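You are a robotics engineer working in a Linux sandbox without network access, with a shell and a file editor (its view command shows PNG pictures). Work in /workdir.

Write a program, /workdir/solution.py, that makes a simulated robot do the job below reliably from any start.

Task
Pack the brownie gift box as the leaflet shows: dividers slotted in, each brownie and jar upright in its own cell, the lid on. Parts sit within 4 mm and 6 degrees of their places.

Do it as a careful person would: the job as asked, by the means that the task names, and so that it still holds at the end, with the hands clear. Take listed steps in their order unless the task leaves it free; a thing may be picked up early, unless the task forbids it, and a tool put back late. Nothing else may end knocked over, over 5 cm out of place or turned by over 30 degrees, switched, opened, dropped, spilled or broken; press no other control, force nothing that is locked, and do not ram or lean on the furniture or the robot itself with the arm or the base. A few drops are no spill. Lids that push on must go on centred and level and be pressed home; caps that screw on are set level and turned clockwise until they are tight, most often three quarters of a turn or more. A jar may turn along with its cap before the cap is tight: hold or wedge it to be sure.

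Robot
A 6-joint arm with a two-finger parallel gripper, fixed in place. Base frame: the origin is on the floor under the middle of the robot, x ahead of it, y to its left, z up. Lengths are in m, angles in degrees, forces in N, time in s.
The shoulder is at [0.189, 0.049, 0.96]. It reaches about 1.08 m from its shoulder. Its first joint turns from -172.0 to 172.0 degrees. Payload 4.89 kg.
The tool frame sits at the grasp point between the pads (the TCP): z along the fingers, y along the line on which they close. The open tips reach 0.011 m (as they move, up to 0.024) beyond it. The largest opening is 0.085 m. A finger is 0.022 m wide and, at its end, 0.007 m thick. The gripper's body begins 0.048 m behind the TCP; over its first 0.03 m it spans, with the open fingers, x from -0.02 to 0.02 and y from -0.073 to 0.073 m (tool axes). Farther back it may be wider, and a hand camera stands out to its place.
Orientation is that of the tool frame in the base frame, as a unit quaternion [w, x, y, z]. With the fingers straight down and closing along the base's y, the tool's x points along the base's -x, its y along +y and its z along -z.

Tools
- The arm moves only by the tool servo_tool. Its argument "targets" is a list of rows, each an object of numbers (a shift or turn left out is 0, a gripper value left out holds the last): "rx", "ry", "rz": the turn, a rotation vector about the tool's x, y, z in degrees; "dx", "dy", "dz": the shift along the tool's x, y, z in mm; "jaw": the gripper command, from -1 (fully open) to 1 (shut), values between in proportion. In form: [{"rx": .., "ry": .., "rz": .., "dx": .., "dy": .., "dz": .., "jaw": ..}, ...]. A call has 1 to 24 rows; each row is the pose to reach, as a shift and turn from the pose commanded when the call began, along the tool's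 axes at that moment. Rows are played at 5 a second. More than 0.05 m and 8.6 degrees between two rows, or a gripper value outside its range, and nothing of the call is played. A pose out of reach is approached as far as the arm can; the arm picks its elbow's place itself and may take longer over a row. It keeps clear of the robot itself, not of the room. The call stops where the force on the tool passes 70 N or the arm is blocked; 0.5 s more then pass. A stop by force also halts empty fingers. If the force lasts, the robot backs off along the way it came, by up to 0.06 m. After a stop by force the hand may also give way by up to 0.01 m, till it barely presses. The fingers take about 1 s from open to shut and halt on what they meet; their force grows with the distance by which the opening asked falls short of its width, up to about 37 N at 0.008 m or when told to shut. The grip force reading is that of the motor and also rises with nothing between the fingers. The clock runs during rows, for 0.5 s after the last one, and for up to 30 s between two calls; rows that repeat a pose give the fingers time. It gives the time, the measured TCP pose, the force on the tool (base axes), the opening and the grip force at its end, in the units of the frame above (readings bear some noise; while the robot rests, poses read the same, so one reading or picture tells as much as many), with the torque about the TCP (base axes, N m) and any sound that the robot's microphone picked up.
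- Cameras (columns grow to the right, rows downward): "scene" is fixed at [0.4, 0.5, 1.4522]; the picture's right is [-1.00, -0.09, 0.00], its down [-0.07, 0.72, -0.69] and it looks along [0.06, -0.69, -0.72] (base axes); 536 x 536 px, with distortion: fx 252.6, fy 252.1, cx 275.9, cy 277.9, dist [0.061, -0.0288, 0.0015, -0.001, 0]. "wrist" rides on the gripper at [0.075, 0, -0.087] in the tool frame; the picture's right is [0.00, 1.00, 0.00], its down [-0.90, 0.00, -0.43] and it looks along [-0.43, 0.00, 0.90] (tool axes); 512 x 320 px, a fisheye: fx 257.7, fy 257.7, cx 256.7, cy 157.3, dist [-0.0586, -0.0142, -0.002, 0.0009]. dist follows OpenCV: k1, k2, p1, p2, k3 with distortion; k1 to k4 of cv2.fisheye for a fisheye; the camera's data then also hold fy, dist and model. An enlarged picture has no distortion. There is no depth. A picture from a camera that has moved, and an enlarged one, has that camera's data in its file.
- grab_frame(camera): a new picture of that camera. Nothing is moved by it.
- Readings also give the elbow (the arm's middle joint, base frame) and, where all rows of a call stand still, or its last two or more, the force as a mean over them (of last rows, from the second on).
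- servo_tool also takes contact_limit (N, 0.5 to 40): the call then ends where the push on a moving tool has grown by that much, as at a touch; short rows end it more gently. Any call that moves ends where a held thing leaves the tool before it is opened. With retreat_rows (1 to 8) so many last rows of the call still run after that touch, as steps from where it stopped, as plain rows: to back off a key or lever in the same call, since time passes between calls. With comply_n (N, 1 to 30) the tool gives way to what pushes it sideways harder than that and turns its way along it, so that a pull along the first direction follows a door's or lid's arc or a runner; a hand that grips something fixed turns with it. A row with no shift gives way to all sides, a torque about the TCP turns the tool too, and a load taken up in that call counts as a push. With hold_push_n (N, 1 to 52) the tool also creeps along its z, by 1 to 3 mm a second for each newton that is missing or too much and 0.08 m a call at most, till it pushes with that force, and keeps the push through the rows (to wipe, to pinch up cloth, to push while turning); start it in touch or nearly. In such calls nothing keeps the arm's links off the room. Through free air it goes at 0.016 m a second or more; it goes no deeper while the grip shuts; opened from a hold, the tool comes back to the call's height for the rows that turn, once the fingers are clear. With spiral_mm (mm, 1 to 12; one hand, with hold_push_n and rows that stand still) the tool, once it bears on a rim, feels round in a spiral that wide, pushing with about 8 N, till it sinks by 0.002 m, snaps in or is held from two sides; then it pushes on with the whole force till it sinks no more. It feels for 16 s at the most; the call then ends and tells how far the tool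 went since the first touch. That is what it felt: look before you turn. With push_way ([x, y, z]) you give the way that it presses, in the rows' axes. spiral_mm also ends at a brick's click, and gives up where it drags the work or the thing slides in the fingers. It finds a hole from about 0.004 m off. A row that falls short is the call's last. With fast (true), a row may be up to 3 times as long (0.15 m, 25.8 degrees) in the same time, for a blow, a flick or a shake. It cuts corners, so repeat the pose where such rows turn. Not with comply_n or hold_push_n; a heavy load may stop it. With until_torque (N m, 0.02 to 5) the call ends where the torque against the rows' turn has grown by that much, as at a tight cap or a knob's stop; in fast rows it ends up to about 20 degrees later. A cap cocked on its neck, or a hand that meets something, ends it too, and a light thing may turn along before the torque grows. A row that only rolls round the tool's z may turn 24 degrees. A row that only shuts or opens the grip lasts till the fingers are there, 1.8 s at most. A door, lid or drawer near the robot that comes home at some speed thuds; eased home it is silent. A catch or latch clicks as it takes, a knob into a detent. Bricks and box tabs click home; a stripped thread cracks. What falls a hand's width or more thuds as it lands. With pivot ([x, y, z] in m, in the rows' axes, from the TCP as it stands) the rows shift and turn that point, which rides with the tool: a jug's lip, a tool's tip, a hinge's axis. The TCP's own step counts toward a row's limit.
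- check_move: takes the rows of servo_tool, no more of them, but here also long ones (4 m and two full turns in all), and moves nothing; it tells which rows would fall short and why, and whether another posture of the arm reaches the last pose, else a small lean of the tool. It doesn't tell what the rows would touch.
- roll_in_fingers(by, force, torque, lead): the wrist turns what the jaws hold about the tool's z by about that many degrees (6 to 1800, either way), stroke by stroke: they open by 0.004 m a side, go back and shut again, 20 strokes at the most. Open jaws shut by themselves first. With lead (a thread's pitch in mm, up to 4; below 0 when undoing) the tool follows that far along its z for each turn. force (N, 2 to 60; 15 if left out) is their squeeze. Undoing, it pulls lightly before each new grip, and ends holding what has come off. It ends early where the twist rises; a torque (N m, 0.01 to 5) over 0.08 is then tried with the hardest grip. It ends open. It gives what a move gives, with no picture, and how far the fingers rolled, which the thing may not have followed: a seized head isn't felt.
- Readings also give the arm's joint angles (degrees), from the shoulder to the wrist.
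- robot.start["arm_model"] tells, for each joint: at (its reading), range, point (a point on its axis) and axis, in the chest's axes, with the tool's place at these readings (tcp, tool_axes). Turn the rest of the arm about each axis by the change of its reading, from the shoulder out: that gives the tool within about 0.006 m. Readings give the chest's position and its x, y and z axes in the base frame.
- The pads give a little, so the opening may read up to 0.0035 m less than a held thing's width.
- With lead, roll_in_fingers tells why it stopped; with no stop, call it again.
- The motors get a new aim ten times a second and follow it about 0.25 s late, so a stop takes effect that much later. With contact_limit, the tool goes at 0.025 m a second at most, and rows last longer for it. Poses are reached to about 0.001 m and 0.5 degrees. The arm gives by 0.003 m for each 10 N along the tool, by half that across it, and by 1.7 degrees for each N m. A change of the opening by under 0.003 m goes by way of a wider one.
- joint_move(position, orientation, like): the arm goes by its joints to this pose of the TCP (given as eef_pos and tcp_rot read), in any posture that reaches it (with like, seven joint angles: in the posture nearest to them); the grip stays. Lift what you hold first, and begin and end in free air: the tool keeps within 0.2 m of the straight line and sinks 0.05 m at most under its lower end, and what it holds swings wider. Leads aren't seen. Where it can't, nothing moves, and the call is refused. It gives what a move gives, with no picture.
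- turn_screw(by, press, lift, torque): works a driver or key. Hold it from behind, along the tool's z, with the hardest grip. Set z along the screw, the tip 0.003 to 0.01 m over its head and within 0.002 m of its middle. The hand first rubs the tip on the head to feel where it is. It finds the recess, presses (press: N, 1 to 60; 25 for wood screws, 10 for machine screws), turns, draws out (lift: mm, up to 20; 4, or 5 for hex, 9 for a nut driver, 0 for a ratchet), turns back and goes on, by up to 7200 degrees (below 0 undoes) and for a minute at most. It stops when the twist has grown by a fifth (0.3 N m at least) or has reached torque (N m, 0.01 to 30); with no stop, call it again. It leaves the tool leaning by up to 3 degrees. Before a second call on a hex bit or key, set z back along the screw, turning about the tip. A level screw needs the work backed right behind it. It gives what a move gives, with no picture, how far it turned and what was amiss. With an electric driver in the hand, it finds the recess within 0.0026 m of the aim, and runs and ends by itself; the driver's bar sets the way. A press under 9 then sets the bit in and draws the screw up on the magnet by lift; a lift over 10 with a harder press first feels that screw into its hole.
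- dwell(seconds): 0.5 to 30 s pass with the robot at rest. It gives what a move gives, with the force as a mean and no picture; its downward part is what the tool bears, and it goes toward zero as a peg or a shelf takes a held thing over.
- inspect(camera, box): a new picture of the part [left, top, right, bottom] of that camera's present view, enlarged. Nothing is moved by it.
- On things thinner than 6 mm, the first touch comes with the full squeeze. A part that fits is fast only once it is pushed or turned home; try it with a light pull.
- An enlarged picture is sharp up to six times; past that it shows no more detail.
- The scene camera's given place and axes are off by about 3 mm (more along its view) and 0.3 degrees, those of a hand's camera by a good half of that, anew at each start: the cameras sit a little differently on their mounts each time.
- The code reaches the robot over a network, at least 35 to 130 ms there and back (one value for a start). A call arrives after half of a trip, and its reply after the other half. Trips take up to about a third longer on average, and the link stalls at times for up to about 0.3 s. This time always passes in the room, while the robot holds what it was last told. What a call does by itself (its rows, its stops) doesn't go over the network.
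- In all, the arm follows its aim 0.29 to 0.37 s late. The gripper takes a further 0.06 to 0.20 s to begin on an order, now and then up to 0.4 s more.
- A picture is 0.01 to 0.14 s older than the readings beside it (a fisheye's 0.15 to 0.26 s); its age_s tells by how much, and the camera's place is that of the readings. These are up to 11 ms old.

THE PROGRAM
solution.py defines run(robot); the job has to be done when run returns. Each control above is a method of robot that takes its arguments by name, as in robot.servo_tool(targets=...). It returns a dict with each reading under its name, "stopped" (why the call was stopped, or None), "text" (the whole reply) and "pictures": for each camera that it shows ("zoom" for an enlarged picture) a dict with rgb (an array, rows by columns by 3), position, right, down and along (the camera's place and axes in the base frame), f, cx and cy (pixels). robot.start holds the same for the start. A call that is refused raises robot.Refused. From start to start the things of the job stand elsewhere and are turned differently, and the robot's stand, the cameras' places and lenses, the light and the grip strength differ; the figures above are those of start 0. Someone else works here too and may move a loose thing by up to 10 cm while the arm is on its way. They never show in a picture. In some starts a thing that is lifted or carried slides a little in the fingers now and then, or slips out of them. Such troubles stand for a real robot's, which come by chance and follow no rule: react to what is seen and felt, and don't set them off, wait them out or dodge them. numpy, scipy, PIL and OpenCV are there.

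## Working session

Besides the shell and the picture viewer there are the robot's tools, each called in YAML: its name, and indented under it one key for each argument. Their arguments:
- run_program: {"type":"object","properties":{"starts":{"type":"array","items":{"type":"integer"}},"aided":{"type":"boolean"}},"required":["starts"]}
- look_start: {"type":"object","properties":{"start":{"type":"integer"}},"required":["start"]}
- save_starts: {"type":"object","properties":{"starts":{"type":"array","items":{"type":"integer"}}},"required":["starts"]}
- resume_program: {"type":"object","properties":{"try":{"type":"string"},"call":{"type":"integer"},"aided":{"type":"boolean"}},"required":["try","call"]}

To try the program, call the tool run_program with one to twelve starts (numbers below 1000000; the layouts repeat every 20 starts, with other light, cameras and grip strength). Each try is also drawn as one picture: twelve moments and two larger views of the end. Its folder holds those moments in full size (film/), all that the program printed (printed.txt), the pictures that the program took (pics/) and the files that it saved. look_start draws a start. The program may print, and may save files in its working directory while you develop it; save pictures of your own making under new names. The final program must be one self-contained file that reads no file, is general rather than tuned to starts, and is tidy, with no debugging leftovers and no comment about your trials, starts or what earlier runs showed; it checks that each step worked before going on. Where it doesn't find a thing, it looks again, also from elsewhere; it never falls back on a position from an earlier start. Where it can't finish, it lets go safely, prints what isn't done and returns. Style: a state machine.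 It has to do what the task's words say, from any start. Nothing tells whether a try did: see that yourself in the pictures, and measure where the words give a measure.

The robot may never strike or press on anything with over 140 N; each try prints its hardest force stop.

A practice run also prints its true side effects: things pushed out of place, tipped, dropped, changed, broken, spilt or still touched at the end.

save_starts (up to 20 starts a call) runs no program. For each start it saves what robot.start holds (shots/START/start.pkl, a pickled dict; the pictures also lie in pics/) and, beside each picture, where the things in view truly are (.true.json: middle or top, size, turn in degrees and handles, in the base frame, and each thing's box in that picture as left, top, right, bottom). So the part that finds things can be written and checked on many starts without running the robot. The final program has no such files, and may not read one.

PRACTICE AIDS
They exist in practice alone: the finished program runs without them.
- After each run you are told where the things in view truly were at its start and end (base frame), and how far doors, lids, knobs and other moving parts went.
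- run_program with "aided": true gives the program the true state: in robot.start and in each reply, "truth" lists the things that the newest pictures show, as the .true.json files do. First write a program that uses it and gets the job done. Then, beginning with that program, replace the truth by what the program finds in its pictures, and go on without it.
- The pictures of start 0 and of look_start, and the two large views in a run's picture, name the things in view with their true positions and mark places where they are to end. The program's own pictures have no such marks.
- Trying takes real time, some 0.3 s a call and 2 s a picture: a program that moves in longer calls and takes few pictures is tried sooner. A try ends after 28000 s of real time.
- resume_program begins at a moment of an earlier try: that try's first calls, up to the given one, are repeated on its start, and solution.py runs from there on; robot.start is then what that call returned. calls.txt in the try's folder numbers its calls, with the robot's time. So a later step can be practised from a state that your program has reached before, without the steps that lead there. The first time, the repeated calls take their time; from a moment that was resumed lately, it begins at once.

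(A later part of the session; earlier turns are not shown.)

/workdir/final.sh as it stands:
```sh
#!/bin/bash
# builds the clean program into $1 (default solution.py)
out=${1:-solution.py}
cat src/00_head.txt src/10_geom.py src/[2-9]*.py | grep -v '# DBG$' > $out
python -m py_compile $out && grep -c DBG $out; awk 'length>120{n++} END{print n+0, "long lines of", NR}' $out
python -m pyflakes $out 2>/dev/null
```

```bash
cd /workdir; cat src/20_arm.py; grep -n "def move" -A25 src/70_bench.py; grep -n "level" src/80_job.py
```

```text
# ---------------------------------------------------------------- hand and arm

FULL_OPENING = 85 * MM
FINGERS_DOWN = turn(y=180)
CAMERA_MOUNT = pose(Rotation.from_euler("ZXZ", [-90, 25.5, 180], degrees=True).as_matrix(),
                    (0.075, 0, -0.087))


def tip_reach(opening):
    """How far the finger tips stand beyond the TCP; they swing on a parallel linkage."""
    link = 57.5 * MM
    return np.sqrt(link ** 2 - (opening / 2 - 5.7 * MM) ** 2) - 33 * MM


def hand_blocks(opening):
    """The gripper at this opening as boxes in the tool frame; the two pads come first."""
    w, tip = opening / 2 / MM, tip_reach(opening) / MM
    finger = [((-11, w, tip - 38), (11, w + 7.5, tip)),
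              ((-8, w + 7, tip - 38), (8, w + 14, tip - 17)),
              ((-14, w + 1, tip - 58), (14, w + 22, tip - 34)),
              ((-14, w + 12, -62), (14, w + 33, tip - 43)),
              ((-20, 6, -92), (20, w + 16, tip - 40)),
              ((-14, 24, -96), (14, 69, -58))]
    parts = [(np.multiply(low, (1, side, 1)), np.multiply(high, (1, side, 1)))
             for low, high in finger for side in (1, -1)]
    parts.append(((-32, -43, -142), (32, 43, -64)))
    return [Block.between(np.multiply(low, MM), np.multiply(high, MM)) for low, high in parts]


@functools.cache
def hand_skin(opening):
    """Points on everything that rides on the flange, in the tool frame."""
    extras = [Block.between((-0.017, -0.017, -0.036), (0.017, 0.017, 0), CAMERA_MOUNT),
              Block.between((0.03, -0.008, -0.135), (0.085, 0.008, -0.105)),
              Block.between((-0.062, -0.024, -0.155), (-0.03, 0.024, -0.078))]
    blocks = hand_blocks(opening)
    return np.vstack([b.skin(0.008) for b in blocks[:2]] + [b.skin(0.018) for b in blocks[2:] + extras])


class Kinematics:
    """Closed-form model of the arm in its elbow-up, wrist-down posture."""

    def __init__(self, start):
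        model = start["arm_model"]
        point, axis = np.array(model["point"]), np.array(model["axis"])
        self.foot = np.array(start["chest position"]) + point[0]
        across = axis[1]

        def span(a, b):
            return np.linalg.norm(np.cross(point[b] - point[a], across))

        self.upper, self.fore = span(1, 3), span(3, 4)
        self.sideways = (point[5] - point[0]) @ across
        self.outward = abs((point[6] - point[5]) @ axis[5])
        self.to_tcp = (np.array(model["tcp"]) - point[5]) @ axis[6]
        self.range = np.array(model["range"])

    def solve(self, tool):
        """Returns the joint angles and the arm as spheres, or None out of reach."""
        along = tool[:3, 2]
        wrist = tool[:3, 3] - along * self.to_tcp - self.foot
        radius = np.hypot(*wrist[:2])
        if radius < self.sideways + 0.03:
            return None
        pan = np.arctan2(wrist[1], wrist[0]) - np.arcsin(self.sideways / radius)
        out = np.array([np.cos(pan), np.sin(pan), 0])
        across = np.cross(UP, out)
        neck = unit(np.cross(along, across))
        knuckle = wrist - neck * self.outward
        r, h = knuckle @ out, knuckle[2]
        reach = np.hypot(r, h)
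        bend = (reach ** 2 - self.upper ** 2 - self.fore ** 2) / (2 * self.upper * self.fore)
        if abs(bend) > 1:
            return None
        bend = np.arccos(bend)
        lift = np.arctan2(r, h) - np.arctan2(self.fore * np.sin(bend),
                                             self.upper + self.fore * np.cos(bend))
        elbow = self.upper * (out * np.sin(lift) + UP * np.cos(lift))
        pitch = lift + bend - np.arctan2(-neck[2], neck @ out)
        swing = np.arccos(along @ across)
        roll = np.arctan2(-tool[:3, 1] @ -neck, -tool[:3, 0] @ neck)
        angles = np.degrees([pan, lift, 0, bend, pitch, swing, roll])
        inner = knuckle - across * self.sideways
        links = [(across * 0.138, elbow + across * 0.138, 0.062),
                 (elbow + across * 0.15, elbow, 0.068),
                 (elbow, inner, 0.048),
                 (inner - across * 0.016, knuckle, 0.05),
                 (knuckle - neck * 0.018, wrist, 0.05),
                 (wrist - along * 0.018, wrist + along * 0.09, 0.048)]
        steps = np.linspace(0, 1, 7)[:, None]
        centres = np.vstack([a + steps * (b - a) for a, b, _ in links]) + self.foot
        return angles, centres, np.repeat([radius for _, _, radius in links], len(steps))

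    def slack(self, angles):
        """Degrees left to the nearest joint limit."""
        room = np.minimum(angles - self.range[:, 0], self.range[:, 1] - angles)
        return room[self.range[:, 1] > self.range[:, 0]].min()

31:    def move(self, *goals, **options):
32-        if not self.arm.move(*goals, **options):
33-            raise Setback("a move was cut short")
34-
35-    def go(self, goal, opening=None, skip=()):
36-        """Takes the hand to `goal` on a clear route."""
37-        gap, route = self.room.route(self.arm.aim, goal, self.skin(max(self.arm.opening, opening or 0)), skip)
38-        DBG.log('      route', round(gap * 1000), route and len(route))  # DBG
39-        if route is None:
40-            raise NoWay("there is no clear way to move")
41-        self.move(*route, step=45 * MM if gap > 12 * MM else 20 * MM, opening=opening)
42-
43-    def look_at(self, points, distance, yaws=(), slants=(20, 30, 40, 50)):
44-        """A picture of these points, taken along one of the given headings if there is room."""
45-        target = points.mean(0)
46-        outward = np.degrees(np.arctan2(*(target - self.arm.kinematics.foot)[1::-1]))
47-        yaws = [*yaws, outward, outward + 30, outward - 30]
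48-        tools = [sighting(target, distance, yaw, slant, 14) for slant in slants for yaw in yaws]
49-        self.go(self.room.roomiest(tools, self.skin(FULL_OPENING)), FULL_OPENING)
50-        return self.arm.look(points)
51-
52-    def glance(self, spot, radius, distance, yaw):
53-        """A picture of this part of the table, in a list; none if the hand cannot get there."""
54-        points = apply(self.table, corners([radius, radius, 0]) + (*spot, 0))
55-        try:
56-            return [self.look_at(points, distance, [heading(self.table) + yaw])]
229:            return self.lay_on_wall if Fallen.flat(self.hold) else self.level
406:        return self.level if type(self.load) is Divider else self.carry
408:    def level(self):
417:        self.arm.move(tool, step=4 * MM, contact_limit=15)  # firmly enough to turn it level between the pads
```

```bash
cd /workdir; cat src/80_job.py | sed -n 1,420p
```

```text
# ---------------------------------------------------------------- the job

MOST_SETBACKS, MOST_STATES = 12, 200  # for one step
RELEASE_GAP = 10 * MM
GIVE = 0.3 * MM  # by how much the arm gives for each newton along the tool
NAMES = {"long": "long divider", "short": "short divider", "toffee": "toffee brownie",
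         "pistachio": "pistachio brownie", "raspberry": "raspberry brownie"}


class Packer(Bench):
    """The state machine. Each state does one thing, checks it and returns the next state.
    A state that fails raises Setback, which leads to the state in `fallback`."""

    def __init__(self, robot):
        super().__init__(robot)
        self.robot, self.steps = robot, packing_order()
        self.views = [View(robot.start["pictures"]["scene"]), self.arm.lens]
        self.fallback, self.setbacks, self.states, self.nudges = self.look_around, 0, 0, 0
        self.part = self.hold = self.seat_turn = self.last_seen = self.overview = None
        self.pressed = False

    def run(self, state):
        while state:
            self.states += 1
            if self.setbacks >= MOST_SETBACKS or self.states > MOST_STATES:
                state = self.give_up
            DBG.tag = state.__name__; DBG.log(state.__name__, self.steps[0].kind if self.steps else '', f'#{DBG.ncall}'); DBG.snap(self, state.__name__)  # DBG
            try:
                state = state()
            except (Setback, self.robot.Refused) as setback:
                DBG.log('SETBACK', self.arm.reply['time'], state.__name__, self.steps[0].kind if self.steps else '', setback, str(self.arm.reply.get('stopped'))[:30], np.round(apply(inv(self.table), self.arm.tool[:3, 3]) * 1000) if self.box is not None else '')  # DBG
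                self.setbacks += 1
                state = self.fallback

    @property
    def step(self):
        """The part that is due, at its place in the box."""
        return self.steps[0].at(self.box @ self.steps[0].pose)

    def cell_walls(self):
        return box_walls(self.box) + [part.blocks[0].moved(self.box) for part in self.done if isinstance(part, Divider)]

    # ---- getting to know the table

    def find_box(self):
        chart = Chart(shift(z=TABLE_HEIGHT + RIM_HEIGHT), (-0.3, 1), (-0.9, 0.9), 4 * MM)
        if not any(self.confirm_box(guess) for _, guess in find_box(self.views, chart, np.arange(-90, 90, 3.0), 2)):
            raise Setback("the box is not in view")
        self.views = [self.arm.look()]
        self.white = find_white(self.views[0], self.table)
        self.map_fixtures(self.views, doubt=0.06)
        self.fallback = self.measure_box
        return self.measure_box

    def look_around(self):
        """Takes new pictures from high up, in another direction each time."""
        yaw = (0, -35, 35, -70)[self.setbacks % 4]
        self.box, foot = None, self.arm.kinematics.foot
        self.go(shift(*foot[:2], TABLE_HEIGHT + 0.38) @ turn(z=yaw) @ shift(x=0.42) @ FINGERS_DOWN, FULL_OPENING)
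        self.views = [View(self.robot.grab_frame(camera="scene")["pictures"]["scene"]), self.arm.look()]
        return self.find_box

    def measure_box(self):
        """Measures the box from four sides, together with the camera's place on its mount."""
        views = []
        for yaw, slant, bearing in ((0, 3, 15), (90, 18, 18), (-90, 18, 18), (0, 30, 18)):
            self.go(sighting(self.box[:3, 3], 0.22 + 0.01 * self.setbacks, heading(self.box) + yaw, slant, bearing))
            views.append(self.arm.look(self.rim_corners(6 * MM)))
        fit = fit_box(views, self.box)
        DBG.log('      CAL', round(fit.support('rim'), 2), round(fit.support('slot'), 2), DBG.P(fit.pose), DBG.P(fit.correction))  # DBG
        DBG.save('box', (fit.pose, fit.correction))  # DBG
        if fit.support() < 0.75 - 0.03 * self.setbacks:
            raise Setback("the box could not be measured")
        self.arm.correction = fit.correction
        self.set_box(fit.pose)
        self.fallback = self.survey
        return self.survey

    def survey(self):
        views = [view for spot in SURVEY_SPOTS for view in self.glance(spot, 0.2, 0.38, 10 * self.setbacks)]
        self.map_fixtures(views + self.views, doubt=0.01)
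        self.map_rack(views)
        self.map_lid(views)
        self.map_sweets(views)
        self.map_strays(views)
        self.map_bare_table(views)
        DBG.log('      MAP', len(self.room.parts), [part.kind[:4] for part in self.room.parts])  # DBG
        self.fallback, self.setbacks = self.recover, 0
        return self.locate

    # ---- one part after the other

    def candidates(self):
        """The mapped parts that could be the one that is due; a toppled sweet comes last."""
        step, parts = self.step, self.mapped(self.step.kind)
        if not isinstance(step, Sweet):
            return parts[:1 + any(isinstance(part, Fallen) for part in parts)]
        return parts or [part for part in self.room.parts if isinstance(part, Toppled) and part.round == step.round]

    def locate(self):
        """Hovers over the part that is due and measures it and its neighbours afresh."""
        candidates = self.candidates()
        if not candidates:
            return self.search
        plans = [(*plan, part) for part in candidates if (plan := self.room.plan_grasp(part))]
        if not plans or isinstance(candidates[0], Fallen) and len(self.room.misses) > 2:
            self.part, self.last_seen = candidates[0], candidates[0].pose
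            self.room.parts.remove(self.part)
            if isinstance(self.part, Fallen):
                return self.push_out
            raise Setback("there is no room for the fingers")
        _, hold, part = min(plans, key=lambda plan: (not isinstance(plan[2], Fallen), plan[0]))
        self.last_seen = part.pose
        if isinstance(part, Fallen):
            self.room.parts.remove(part)
            self.part = self.measure_fallen(part)
        else:
            self.go(part.approach(part.pose @ hold.tool(), HOVER), max(hold.opening, 30 * MM))
            view = self.arm.look(part.bounds(0.05 if isinstance(part, Sweet) else 0.015))
            self.part = self.remeasure(part, [view])
            self.map_sweets([view], sure=[self.part])
        if self.part is None:
            raise Setback("the part is not where it was")
        return self.locate if apart(part.pose, self.part.pose) > 10 * MM else self.grasp

    def scan_box(self):
        """Compares the box with how it looked after the last step, in case the sweet has dropped onto it."""
        self.room.parts = [part for part in self.room.parts if not isinstance(part, Lodged)]
        self.go(self.overview.tool, FULL_OPENING)
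        self.part = find_lodged(self.overview, self.arm.look(self.rim_corners(35 * MM)), self.box, self.step.kind)
        if self.part is None:
            return self.search
        self.room.parts.append(self.part)
        return self.grasp

    def search(self):
        """Looks for the part that is due: where it was last seen, then all over the table."""
        step, looks = self.step, [(spot, 0.19, 0.34) for spot in SURVEY_SPOTS]
        if self.last_seen is not None:
            spot = (inv(self.table) @ self.last_seen)[:2, 3]
            looks = [(spot, 0.16, 0.3)] + sorted(looks, key=lambda look: np.linalg.norm(look[0] - spot))
        views, needed = [], sum(other.kind == step.kind for other in self.steps)
        for look in looks:
            new = self.glance(*look, yaw=(0, 0, 40, -40)[self.setbacks % 4])
            views += new
            if new and isinstance(step, Divider):
                self.map_rack(views)
            elif new and isinstance(step, Lid):
                self.map_lid(new)
            self.map_sweets(new)
            if len(self.mapped(step.kind)) >= needed:
                return self.locate
        if views and isinstance(step, Divider):
            self.map_fallen(views, step.kind)
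        if views:
            self.map_strays(views)
        if not self.candidates():
            raise Setback("the part is nowhere to be seen")
        return self.locate

    def grasp(self):
        plan = self.room.plan_grasp(self.part)
        if plan is None:
            raise Setback("there is no room for the fingers")
        self.hold = hold = plan[1]
        tool = self.part.pose @ hold.tool()
        if isinstance(self.part, (Fallen, Lodged)):
            self.go(self.part.approach(tool, HOVER), hold.opening)
        self.go(self.part.approach(tool, 25 * MM), hold.opening, skip=[self.part])
        self.room.misses.append(tool)
        self.move(tool, contact_limit=6)
        if isinstance(self.part, Fallen):
            self.snug_up()
        self.arm.grip(self.part.squeeze(hold))
        if not self.holding():
            raise Setback("the fingers did not close on the part")
        self.room.parts.remove(self.part)
        self.hold, self.pressed = self.part.closed(hold), False
        self.part = self.part.at(tool @ inv(self.hold.tool()))
        x, _, z = (inv(self.arm.tool) @ tool)[:3, 3]
        self.load = self.part.at(shift(x, 0, z) @ inv(self.hold.tool()))
        self.racked = [slot for slot in self.racked if slot not in self.slots_of(self.part)]
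        self.lift(20 * MM, HOVER)
        self.room.misses.pop()
        return self.carry

    def lift(self, *heights):
        self.move(*(shift(z=height) @ self.arm.aim for height in heights), step=25 * MM, rest=0)
        if not self.holding():
            raise Setback("the part did not come along")

    def snug_up(self):
        """Lowers the open fingers to whatever bears a flat divider, or raises its top as they close."""
        hold = self.hold
        if Fallen.flat(hold):
            deep = hold._replace(bite=(24 + 0.3 * abs(abs(hold.roll) - 90)) * MM)
            self.arm.move(self.part.pose @ deep.tool(), step=2 * MM, contact_limit=3)
        else:
            raised = hold._replace(bite=16 * MM, pivot=Divider.height)
            self.arm.move(self.part.pose @ raised.tool(), step=4 * MM, opening=0.0)

    def holding(self):
        play = min((self.load or self.part).play, self.hold.width / 2)
        return abs(self.arm.opening - self.hold.width) < play and self.arm.reply["finger_force"] > 4

    def seat_tool(self, yaw):
        """The tool's pose with the load in its place, turned by `yaw`."""
        return self.step.pose @ turn(z=yaw) @ inv(self.load.pose)

    def over_seat(self, yaw, height):
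        """The tool's pose with the load over its place and its foot this high above the rim."""
        return shift(z=height - self.steps[0].pose[2, 3] + self.load.height) @ self.seat_tool(yaw)

    def release_tool(self, yaw):
        """The tool's pose for letting go. The fingers do not fit into a cell and stop just above it."""
        tool = self.seat_tool(yaw)
        if not isinstance(self.step, Sweet):
            return tool
        hand = np.vstack([apply(inv(self.box) @ tool, hand_skin(self.hold.width + gap)) for gap in (0, RELEASE_GAP)])
        hand = hand[(np.abs(hand[:, :2]) < BOX_HALF + 5 * MM).all(1)]
        tops = np.where((np.abs(hand[:, :2]) < BOX_INNER - 2 * MM).all(1), Divider.height - BOX_DEPTH, 0)
        return shift(z=max((tops - hand[:, 2]).max() + 1.2 * MM, 0)) @ tool

    def carry(self):
        if isinstance(self.load, Toppled):
            return self.set_aside
        if isinstance(self.load, Fallen):
            return self.lay_on_wall if Fallen.flat(self.hold) else self.level
        now, skin = swing_twist(self.arm.aim @ FINGERS_DOWN)[1], hand_skin(self.hold.opening)

        def merit(yaw):
            tool = self.release_tool(yaw)
            gap = min(self.room.clearance(t, skin, ["box", "jig"]) for t in (tool, self.over_seat(yaw, 25 * MM)))
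            swing = abs(wrap(swing_twist(tool @ FINGERS_DOWN)[1] - now))
            return 3 * min(gap, 15 * MM) - (tool @ self.load.pose)[2, 3] - swing / 90 * MM

        self.seat_turn = max(self.step.turns, key=merit)
        inset = 25 * MM * isinstance(self.load, Divider)  # shows its end against the box's plain floor
        self.go(self.over_seat(self.seat_turn, 25 * MM) @ shift(-inset, inset / 2))
        return self.align

    def align(self):
        """Measures how the part sits between the fingers."""
        part = self.load.at(self.arm.tool @ self.load.pose)
        view = self.arm.look(part.bounds(12 * MM))
        fit = part.fit_held(view)
        DBG.log('      held', round(fit.support(), 2), round(fit.support('end'), 2), DBG.P(inv(part.pose) @ fit.pose))  # DBG
        if fit.support() < 0.72 or isinstance(part, Divider) and fit.support("end") < 0.5 or not self.holding():
            raise Setback("the part is not seen in the fingers")
        self.load = part.at(inv(view.tool) @ fit.pose)
        if isinstance(part, Divider):
            self.track_box(view, part.blocks)
        return self.set_aside if self.hold.roll else self.insert

    def insert(self):
        """Feels the part into its opening, then presses it home or lowers it as far as it goes."""
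        yaw, press = self.seat_turn, self.step.press
        goal = self.release_tool(yaw)
        self.move(self.over_seat(yaw, 22 * MM), step=15 * MM)
        entered = (self.arm.move(self.over_seat(yaw, 4 * MM), step=5 * MM, contact_limit=5)
                   and self.arm.move(self.over_seat(yaw, -6 * MM), step=2 * MM, contact_limit=5))
        if entered:
            self.arm.move(shift(z=-GIVE * 1.3 * press) @ goal, step=5 * MM, contact_limit=press or 5)
        short = self.arm.tool[2, 3] - goal[2, 3]
        DBG.log('      insert', entered, DBG.P(inv(self.step.pose @ turn(z=self.seat_turn)) @ self.arm.tool @ self.load.pose), round(short * 1000, 1), self.arm.force)  # DBG
        if not entered or short > self.step.slack or not self.holding():
            raise Setback("the part did not go in")
        self.pressed = abs(short) < 2.5 * MM
        return self.confirm if isinstance(self.load, Sweet) else self.release

    def confirm(self):
        """Makes sure that a sweet has not caught on an edge and swung round between the fingers."""
        part = self.load.at(self.arm.tool @ self.load.pose)
        view = self.arm.look(part.bounds(12 * MM))
        fit = Fit([view], part.outline, part.pose, (1.5, 1.5, 1.5, 2, 2, 2), (2, 1.2, 0.8), self.cell_walls())
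        DBG.log('      confirm', round(fit.support(), 2), DBG.P(inv(part.pose) @ fit.pose))  # DBG
        if fit.support() < 0.55:
            raise Setback("the part has turned in the fingers")
        return self.release

    def release(self):
        self.arm.grip(self.hold.width + RELEASE_GAP)
        self.load, self.last_seen = None, self.step.pose
        self.move(shift(z=40 * MM) @ self.arm.aim, rest=0)
        return self.check

    def check(self):
        """Looks into the box, from several sides if need be; the step is done if the part sits right."""
        now = swing_twist(self.arm.aim @ FINGERS_DOWN)[1]
        yaws = sorted(heading(self.box) + np.arange(-90, 181, 90), key=lambda yaw: abs(wrap(yaw - now)))
        if not any(self.see_seated(yaws[attempt:], slant) for attempt, slant in enumerate((0, 10, 20))):
            raise Setback("the part is not in its place")
        error = inv(self.step.pose) @ self.part.pose
        if isinstance(self.part, Sweet):
            if self.nudges < 4 and abs(heading(error)) > 3.5:
                return self.square
            if self.nudges < 6 and np.linalg.norm(error[:3, 3]) > 2.8 * MM:
                return self.centre
        elif not self.pressed or error[2, 3] > 3 * MM and self.nudges < 2:
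            return self.tamp
        if np.linalg.norm(error[:3, 3]) > 4 * MM or abs(heading(error)) > 6:
            raise Setback("the part sits askew")
        self.done.append(self.steps.pop(0))
        self.setbacks = self.states = self.nudges = 0
        self.last_seen, self.overview, self.room.misses = None, None, []
        if not self.steps:
            return self.finish
        return self.record_box if isinstance(self.step, Sweet) else self.locate

    def record_box(self):
        """Takes a picture of the whole box, against which a dropped sweet will show."""
        self.overview = self.look_at(self.rim_corners(35 * MM), 0.29, [heading(self.box)], (5, 15, 25))
        return self.locate

    def see_seated(self, yaws, slant):
        """Measures the box and the part that is due in it; tells whether that part is there."""
        if isinstance(self.step, Sweet):
            view = self.look_at(self.step.bounds(8 * MM), 0.22, yaws, (slant, slant + 10))
            self.track_box(self.arm.look(self.rim_corners(8 * MM)))
            fit = self.step.fit_seated(view, self.cell_walls())
            seated = sweet_kind([view], fit.pose, self.step.round, self.white, ()) == self.step.kind
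        else:
            view = self.look_at(self.rim_corners(8 * MM), 0.25, yaws, (slant + 14, 30))
            if isinstance(self.step, Divider):
                self.track_box(view)
            fit = self.step.fit_seated(view, ())
            seated = isinstance(self.step, Lid) or golden([view], self.step.at(fit.pose).top(), self.white) > 0.5
        step = self.step  # DBG
        DBG.seat(f'{self.arm.reply["time"]:.0f}', step.kind[:4], f'{fit.support("top", "seam"):.1f}', *np.round((inv(step.pose) @ fit.pose)[:2, 3] * 1000, 1), round(heading(inv(step.pose) @ fit.pose)), '' if seated else 'UNNAMED')  # DBG
        self.part = self.step.at(fit.pose)
        return seated and fit.support("top", "seam") > 0.5

    def facing(self):
        """The number of quarter turns of the part that line it up with the hand, as a turn."""
        yaw = swing_twist(self.arm.aim @ FINGERS_DOWN)[1] - heading(self.step.pose)
        return turn(z=90 * round(yaw / 90))

    def point_at(self, spot):
        """Brings the shut fingers to just above a spot; returns the pose at which they touch it."""
        touch = spot @ shift(z=tip_reach(0)) @ FINGERS_DOWN
        self.nudges += 1
        self.go(shift(z=25 * MM) @ touch, 0.0)
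        return touch

    def tamp(self):
        """Presses a divider or the lid home with the finger tips and checks its height by touch."""
        step = self.step
        touch = self.point_at(step.pose @ self.facing() @ shift(z=Lid.bow[2] * isinstance(step, Lid)))
        self.arm.move(shift(z=-GIVE * 1.3 * step.press) @ touch, step=5 * MM, contact_limit=step.press)
        proud = self.arm.tool[2, 3] - touch[2, 3]
        DBG.say('TAMP', round(proud * 1000, 1), end='; ')  # DBG
        self.move(shift(z=40 * MM) @ self.arm.aim, step=20 * MM, rest=0)
        self.pressed = abs(proud) < 3 * MM
        if not self.pressed:
            self.room.parts.insert(0, step.at(shift(z=proud) @ step.pose))
            raise Setback("the part does not go home")
        return self.check

    def centre(self):
        """Draws a sweet to the middle of its cell."""
        return self.drag(np.eye(4), np.eye(4))

    def square(self):
        """Draws a turned brownie by its trailing side into a corner of its cell, whose walls square it."""
        side = np.sign(heading(inv(self.step.pose) @ self.part.pose))
        return self.drag(shift(-3 * MM, 11 * MM * side), shift(6 * MM, 4 * MM * side))

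    def drag(self, spot, goal):
        """Moves a sweet to `goal` in its cell with a light touch of the shut fingers on a spot of its top."""
        now, wanted = self.part.pose @ self.facing(), self.step.pose @ self.facing() @ goal
        self.arm.move(shift(z=1.5 * MM) @ self.point_at(now @ spot), step=6 * MM, contact_limit=3)
        self.arm.follow([self.arm.aim] * 6, hold_push_n=4)
        self.arm.move(wanted @ inv(now) @ self.arm.aim, step=MM, hold_push_n=4)
        self.move(shift(z=40 * MM) @ self.arm.aim, step=20 * MM, rest=0)
        return self.check

    # ---- setbacks and the end

    def recover(self):
        if self.load and self.holding():
            if isinstance(self.load, Sweet) and self.setbacks % 2 == 0:
                return self.set_aside
            return self.put_back if self.setbacks == 5 else self.lift_out
        dropped, self.load = self.load, None
        if self.arm.opening < FULL_OPENING - 5 * MM and self.hold:
            self.arm.grip(max(self.hold.opening, self.arm.opening))
        if dropped:
            self.last_seen = self.arm.tool
        self.rise()
        if self.last_seen is None:
            return self.locate
        if isinstance(self.step, Sweet):
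            sunk = not dropped and isinstance(self.part, Lodged) and apart(self.part.pose, self.step.pose) < 25 * MM
            if sunk or self.overview and apart(self.last_seen, self.box) < 0.3:
                return self.check if sunk else self.scan_box
        elif dropped and apart(self.last_seen, self.step.pose) < 0.08:
            return self.check
        return self.search

    def rise(self):
        self.arm.move(shift(z=max(self.room.hub[2, 3] - 0.03 - self.arm.aim[2, 3], 0)) @ self.arm.aim, step=20 * MM)

    def lift_out(self):
        self.rise()
        return self.level if type(self.load) is Divider else self.carry

    def level(self):
        """Stands a divider on the box's near wall and takes a new grip, in case it has slid."""
        wall = self.box @ shift(-(BOX_HALF[0] + BOX_INNER[0]) / 2, 0, Divider.height) @ turn(z=90)
        now = swing_twist(self.arm.aim @ FINGERS_DOWN)[1]
        self.hold = self.hold._replace(bite=18 * MM)
        upright = inv(self.hold.tool())
        tool = min((wall @ turn(z=yaw) @ inv(upright) for yaw in self.load.turns),
                   key=lambda tool: abs(wrap(swing_twist(tool @ FINGERS_DOWN)[1] - now)))
        self.go(shift(z=30 * MM) @ tool)
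        self.arm.move(tool, step=4 * MM, contact_limit=15)  # firmly enough to turn it level between the pads
        self.arm.grip(self.hold.width + 3.5 * MM)
        self.move(tool, step=4 * MM, contact_limit=8)
        self.arm.grip(0)
```

```bash
cd /workdir; grep -n "class Arm" -A110 solution.py; sed -n 1,40p solution.py; tail -60 solution.py
```

```text
585:class Arm:
586-    """Moves the tool to poses in the base frame and takes the hand camera's pictures."""
587-
588-    def __init__(self, robot):
589-        self.robot, self.reply = robot, robot.start
590-        self.kinematics = Kinematics(robot.start)
591-        self.correction = np.eye(4)
592-        self.lens = View(robot.start["pictures"]["wrist"], opening=robot.start["grip_width"])
593-        self.offsets = [self.lens.tool[:3, 3] - robot.start["eef_pos"]]
594-        self.aim, self.landings = self.tool, 1
595-        self.jaw = self.opening
596-
597-    @property
598-    def tool(self):
599-        """The measured pose, in the same terms as the hand camera's pose."""
600-        w, x, y, z = self.reply["tcp_rot"]
601-        return pose(Rotation.from_quat([x, y, z, w]).as_matrix(),
602-                    self.reply["eef_pos"] + np.mean(self.offsets, 0))
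603-
604-    @property
605-    def opening(self):
606-        return self.reply["grip_width"]
607-
608-    @property
609-    def force(self):
610-        return np.array(self.reply["contact_force"])
611-
612-    def line(self, start, goal, step=45 * MM):
613-        """Poses from start to goal that turn the way the wrist's roll joint allows."""
614-        (swing_a, yaw_a), (swing_b, yaw_b) = (swing_twist(t @ FINGERS_DOWN) for t in (start, goal))
615-        change = wrap(yaw_b - yaw_a)
616-        a, b = self.kinematics.solve(start), self.kinematics.solve(goal)
617-        if a is not None and b is not None:
618-            by_joints = (b[0][0] - b[0][6]) - (a[0][0] - a[0][6])
619-            change += 360 * np.round((by_joints - change) / 360)
620-        angle = np.hypot(change, np.linalg.norm(swing_b - swing_a))
621-        rows = max(apart(start, goal) / step, angle / 7.5)
622-        shares = np.linspace(0, 1, max(int(np.ceil(rows)), 1) + 1)[1:]
623-        if rows > 1:
624-            shares = np.concatenate([[0.3 * shares[0]], shares[:-1], [1 - 0.3 * shares[0], 1]])
625-        return [shift(*start[:3, 3] + s * (goal[:3, 3] - start[:3, 3]))
626-                @ turn(z=yaw_a + s * change) @ turn(*swing_a + s * (swing_b - swing_a)) @ FINGERS_DOWN
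627-                for s in shares]
628-
629-    def path(self, goals, step=45 * MM):
630-        poses = [self.aim]
631-        for goal in goals:
632-            poses += self.line(poses[-1], goal, step)
633-        return poses[1:]
634-
635-    def rows(self, poses):
636-        """The rows for these poses; their turns run on past half a turn."""
637-        rows, angles, jaw = [], np.zeros(3), np.clip(1 - 2 * self.jaw / FULL_OPENING, -1, 1)
638-        for step in inv(self.aim) @ np.array(poses):
639-            short = rotvec(step)
640-            angles = min(short, short - 360 * unit(short), key=lambda new: np.linalg.norm(new - angles))
641-            rows.append(dict(zip(("dx", "dy", "dz", "rx", "ry", "rz", "jaw"),
642-                                 map(float, [*step[:3, 3] / MM, *angles, jaw]))))
643-        return rows
644-
645-    def reaches(self, *goals):
646-        """Asks the robot whether it gets through these poses without meeting itself or a limit."""
647-        poses = self.path(goals)
648-        stride = len(poses) // MOST_ROWS + 1
649-        return "would fall short" not in self.robot.check_move(targets=self.rows(poses[::-stride][::-1]))
650-
651-    def follow(self, poses, opening=None, **options):
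652-        """Plays the poses as rows; tells whether it got to the end without a stop."""
653-        if opening is not None:
654-            self.jaw = opening
655-        for first in range(0, len(poses), MOST_ROWS):
656-            batch = poses[first:first + MOST_ROWS]
657-            self.reply = self.robot.servo_tool(targets=self.rows(batch), **options)
658-            if self.reply["stopped"] or any(key.startswith("out of reach") for key in self.reply):
659-                self.aim, self.landings = self.tool, 1
660-                return False
661-            self.note_landing(batch[-1], at_rest=len(batch) > 1 and np.allclose(batch[-1], batch[-2]))
662-            if "hold_push_n" in options:
663-                self.aim, self.landings = self.tool, 1
664-        return True
665-
666-    def note_landing(self, target, at_rest):
667-        """Each landing scatters a little; their mean tells where the arm really aims."""
668-        way = apart(self.aim, target)
669-        self.aim = target.copy()
670-        if way > 0.1:
671-            self.landings = min(self.landings, 1)
672-        if at_rest and way > 0.5 * MM and np.linalg.norm(self.force) < 2.5:
673-            self.landings += 1
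674-            self.aim[:3, 3] += (self.tool[:3, 3] - target[:3, 3]) / self.landings
675-
676-    def move(self, *goals, step=45 * MM, rest=2, **options):
677-        poses = self.path(goals, step)
678-        return self.follow(poses + [poses[-1]] * rest, **options)
679-
680-    def grip(self, opening):
681-        return self.follow([self.aim] * 3, opening=opening)
682-
683-    def look(self, points=None):
684-        """A hand camera picture: the whole view, or enlarged to hold these points."""
685-        if points is None:
686-            picture = self.robot.grab_frame(camera="wrist")["pictures"]["wrist"]
687-        else:
688-            local = apply(inv(self.tool @ CAMERA_MOUNT @ self.correction), points)
689-            flat = np.clip(local[:, :2] / np.maximum(local[:, 2:], 0.01), [-1.1, -0.7], [1.1, 0.7])
690-            low, high = flat.min(0) - 0.02, flat.max(0) + 0.02
691-            middle, half = (low + high) / 2, np.clip((high - low).max() / 2, 0.11, 0.9)
692-            rim = middle + half * np.array([[-1, -1], [-1, 1], [1, -1], [1, 1]])
693-            rim /= np.maximum(np.linalg.norm(rim, axis=1, keepdims=True) / 1.8, 1)
694-            pixels = self.lens.project_local(np.column_stack([rim, np.ones(4)]))
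695-            box = [pixels[:2, 0].max(), pixels[::2, 1].max(), pixels[2:, 0].min(), pixels[1::2, 1].min()]
"""Packs the brownie gift box: dividers, jars, brownies and lid, in the leaflet's order.

The hand camera finds and measures everything by fitting the things' edges to its pictures.
`Packer`, at the end of the file, is the state machine that does the job.
"""

import collections
import copy
import functools
import itertools

import cv2
import numpy as np
from scipy.ndimage import median_filter
from scipy.spatial.transform import Rotation

MM = 0.001
UP = np.array([0.0, 0, 1])
SIDES = [(side * np.eye(3)[axis], np.eye(3)[1 - axis]) for axis in (0, 1) for side in (1, -1)]


# ---------------------------------------------------------------- geometry
# A pose is a 4 x 4 matrix. Lengths are in metres and angles in degrees.

def pose(rot=np.eye(3), at=(0, 0, 0)):
    out = np.eye(4)
    out[:3, :3], out[:3, 3] = rot, at
    return out


def shift(x=0.0, y=0.0, z=0.0):
    return pose(at=(x, y, z))


def turn(x=0.0, y=0.0, z=0.0):
    return pose(Rotation.from_rotvec([x, y, z], degrees=True).as_matrix())


def inv(frame):
    return pose(frame[:3, :3].T, -frame[:3, :3].T @ frame[:3, 3])

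    def lay_on_wall(self):
        """Lays a flat divider on a wall of the box with its top edge standing out, for a finger to get under."""
        face = UP * np.sign((self.arm.tool @ self.load.pose)[2, 1])
        for slide, (out, along) in itertools.product((0, 15 * MM, -15 * MM), SIDES[::-1]):
            edge = out * (*BOX_HALF + 13 * MM, 0) + along * slide + UP * self.load.half[1]
            part = self.load.at(self.box @ pose(np.column_stack([np.cross(face, out), face, out]), edge))
            tool, plan = part.pose @ inv(self.load.pose), self.room.plan_grasp(part)
            if plan and not Fallen.flat(plan[1]) and self.room.reachable(shift(z=HOVER) @ tool, tool) \
                    and self.room.clearance(tool, self.skin(self.hold.opening), ["box"]) > 5 * MM:
                self.part = part
                return self.put_back
        raise Setback("there is no room to turn the divider up")

    def set_aside(self):
        """Sets a sweet down in the open, as near to upright as the hold allows, to be taken anew."""
        tip = 90 * np.sign(self.hold.tilt) * np.ceil((abs(self.hold.tilt) - 55) / 90)
        attitudes = [turn(z=heading(self.table) + yaw) @ turn(y=tip) @ turn(z=-self.hold.yaw)
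                     for yaw in (90, -90, 45, -45, 135, -135, 0, 180)]
        tools = [self.load.resting(spot, attitude) @ inv(self.load.pose)
                 for spot in self.free_spots()[:40:4] for attitude in attitudes]
        tool = self.room.roomiest(tools, hand_skin(self.hold.opening), ["table"])
        self.part = (Toppled if tip else Sweet)(self.load.kind, tool @ self.load.pose)
        return self.put_back

    def put_back(self):
        """Sets the part down at its place on the table."""
        tool = self.part.pose @ inv(self.load.pose)
        self.rise()
        self.go(shift(z=HOVER) @ tool)
        self.arm.move(shift(z=-3 * MM) @ tool, step=5 * MM, contact_limit=3)
        if self.arm.tool[2, 3] > tool[2, 3] + 14 * MM and self.setbacks < MOST_SETBACKS:
            self.bare = self.bare[np.linalg.norm(self.bare - self.part.pose[:3, 3], axis=1) > 0.08]
            raise Setback("something is in the way")
        self.arm.grip(self.hold.opening)
        self.load, self.last_seen = None, self.part.pose
        self.rise()
        if type(self.part) is Sweet and self.setbacks:  # it may not have been upright in the fingers
            return self.search
        self.room.parts.insert(0, self.part)
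        return self.locate

    def give_up(self):
        try:
            if self.load and self.holding():
                self.put_back()
            self.load = None
            self.arm.grip(max(self.arm.opening, self.hold.opening if self.hold else 0))
            self.rise()
        except (Setback, self.robot.Refused):
            print("The hand could not be brought clear.")
        print("Not done:", ", ".join(NAMES.get(step.kind, step.kind) for step in self.steps))

    def finish(self):
        print("The box is packed and its lid is on.")


def run(robot):
    packer = Packer(robot)
    packer.run(packer.find_box)
```

```bash
cd /workdir; ./final.sh; cp solution.py final_059.py; cp -r src src_059; diff final_054.py solution.py
```

```text
0
0 long lines of 2196
2098c2098
<         self.arm.move(tool, step=4 * MM, contact_limit=4)
---
>         self.arm.move(tool, step=4 * MM, contact_limit=15)  # firmly enough to turn it level between the pads
```

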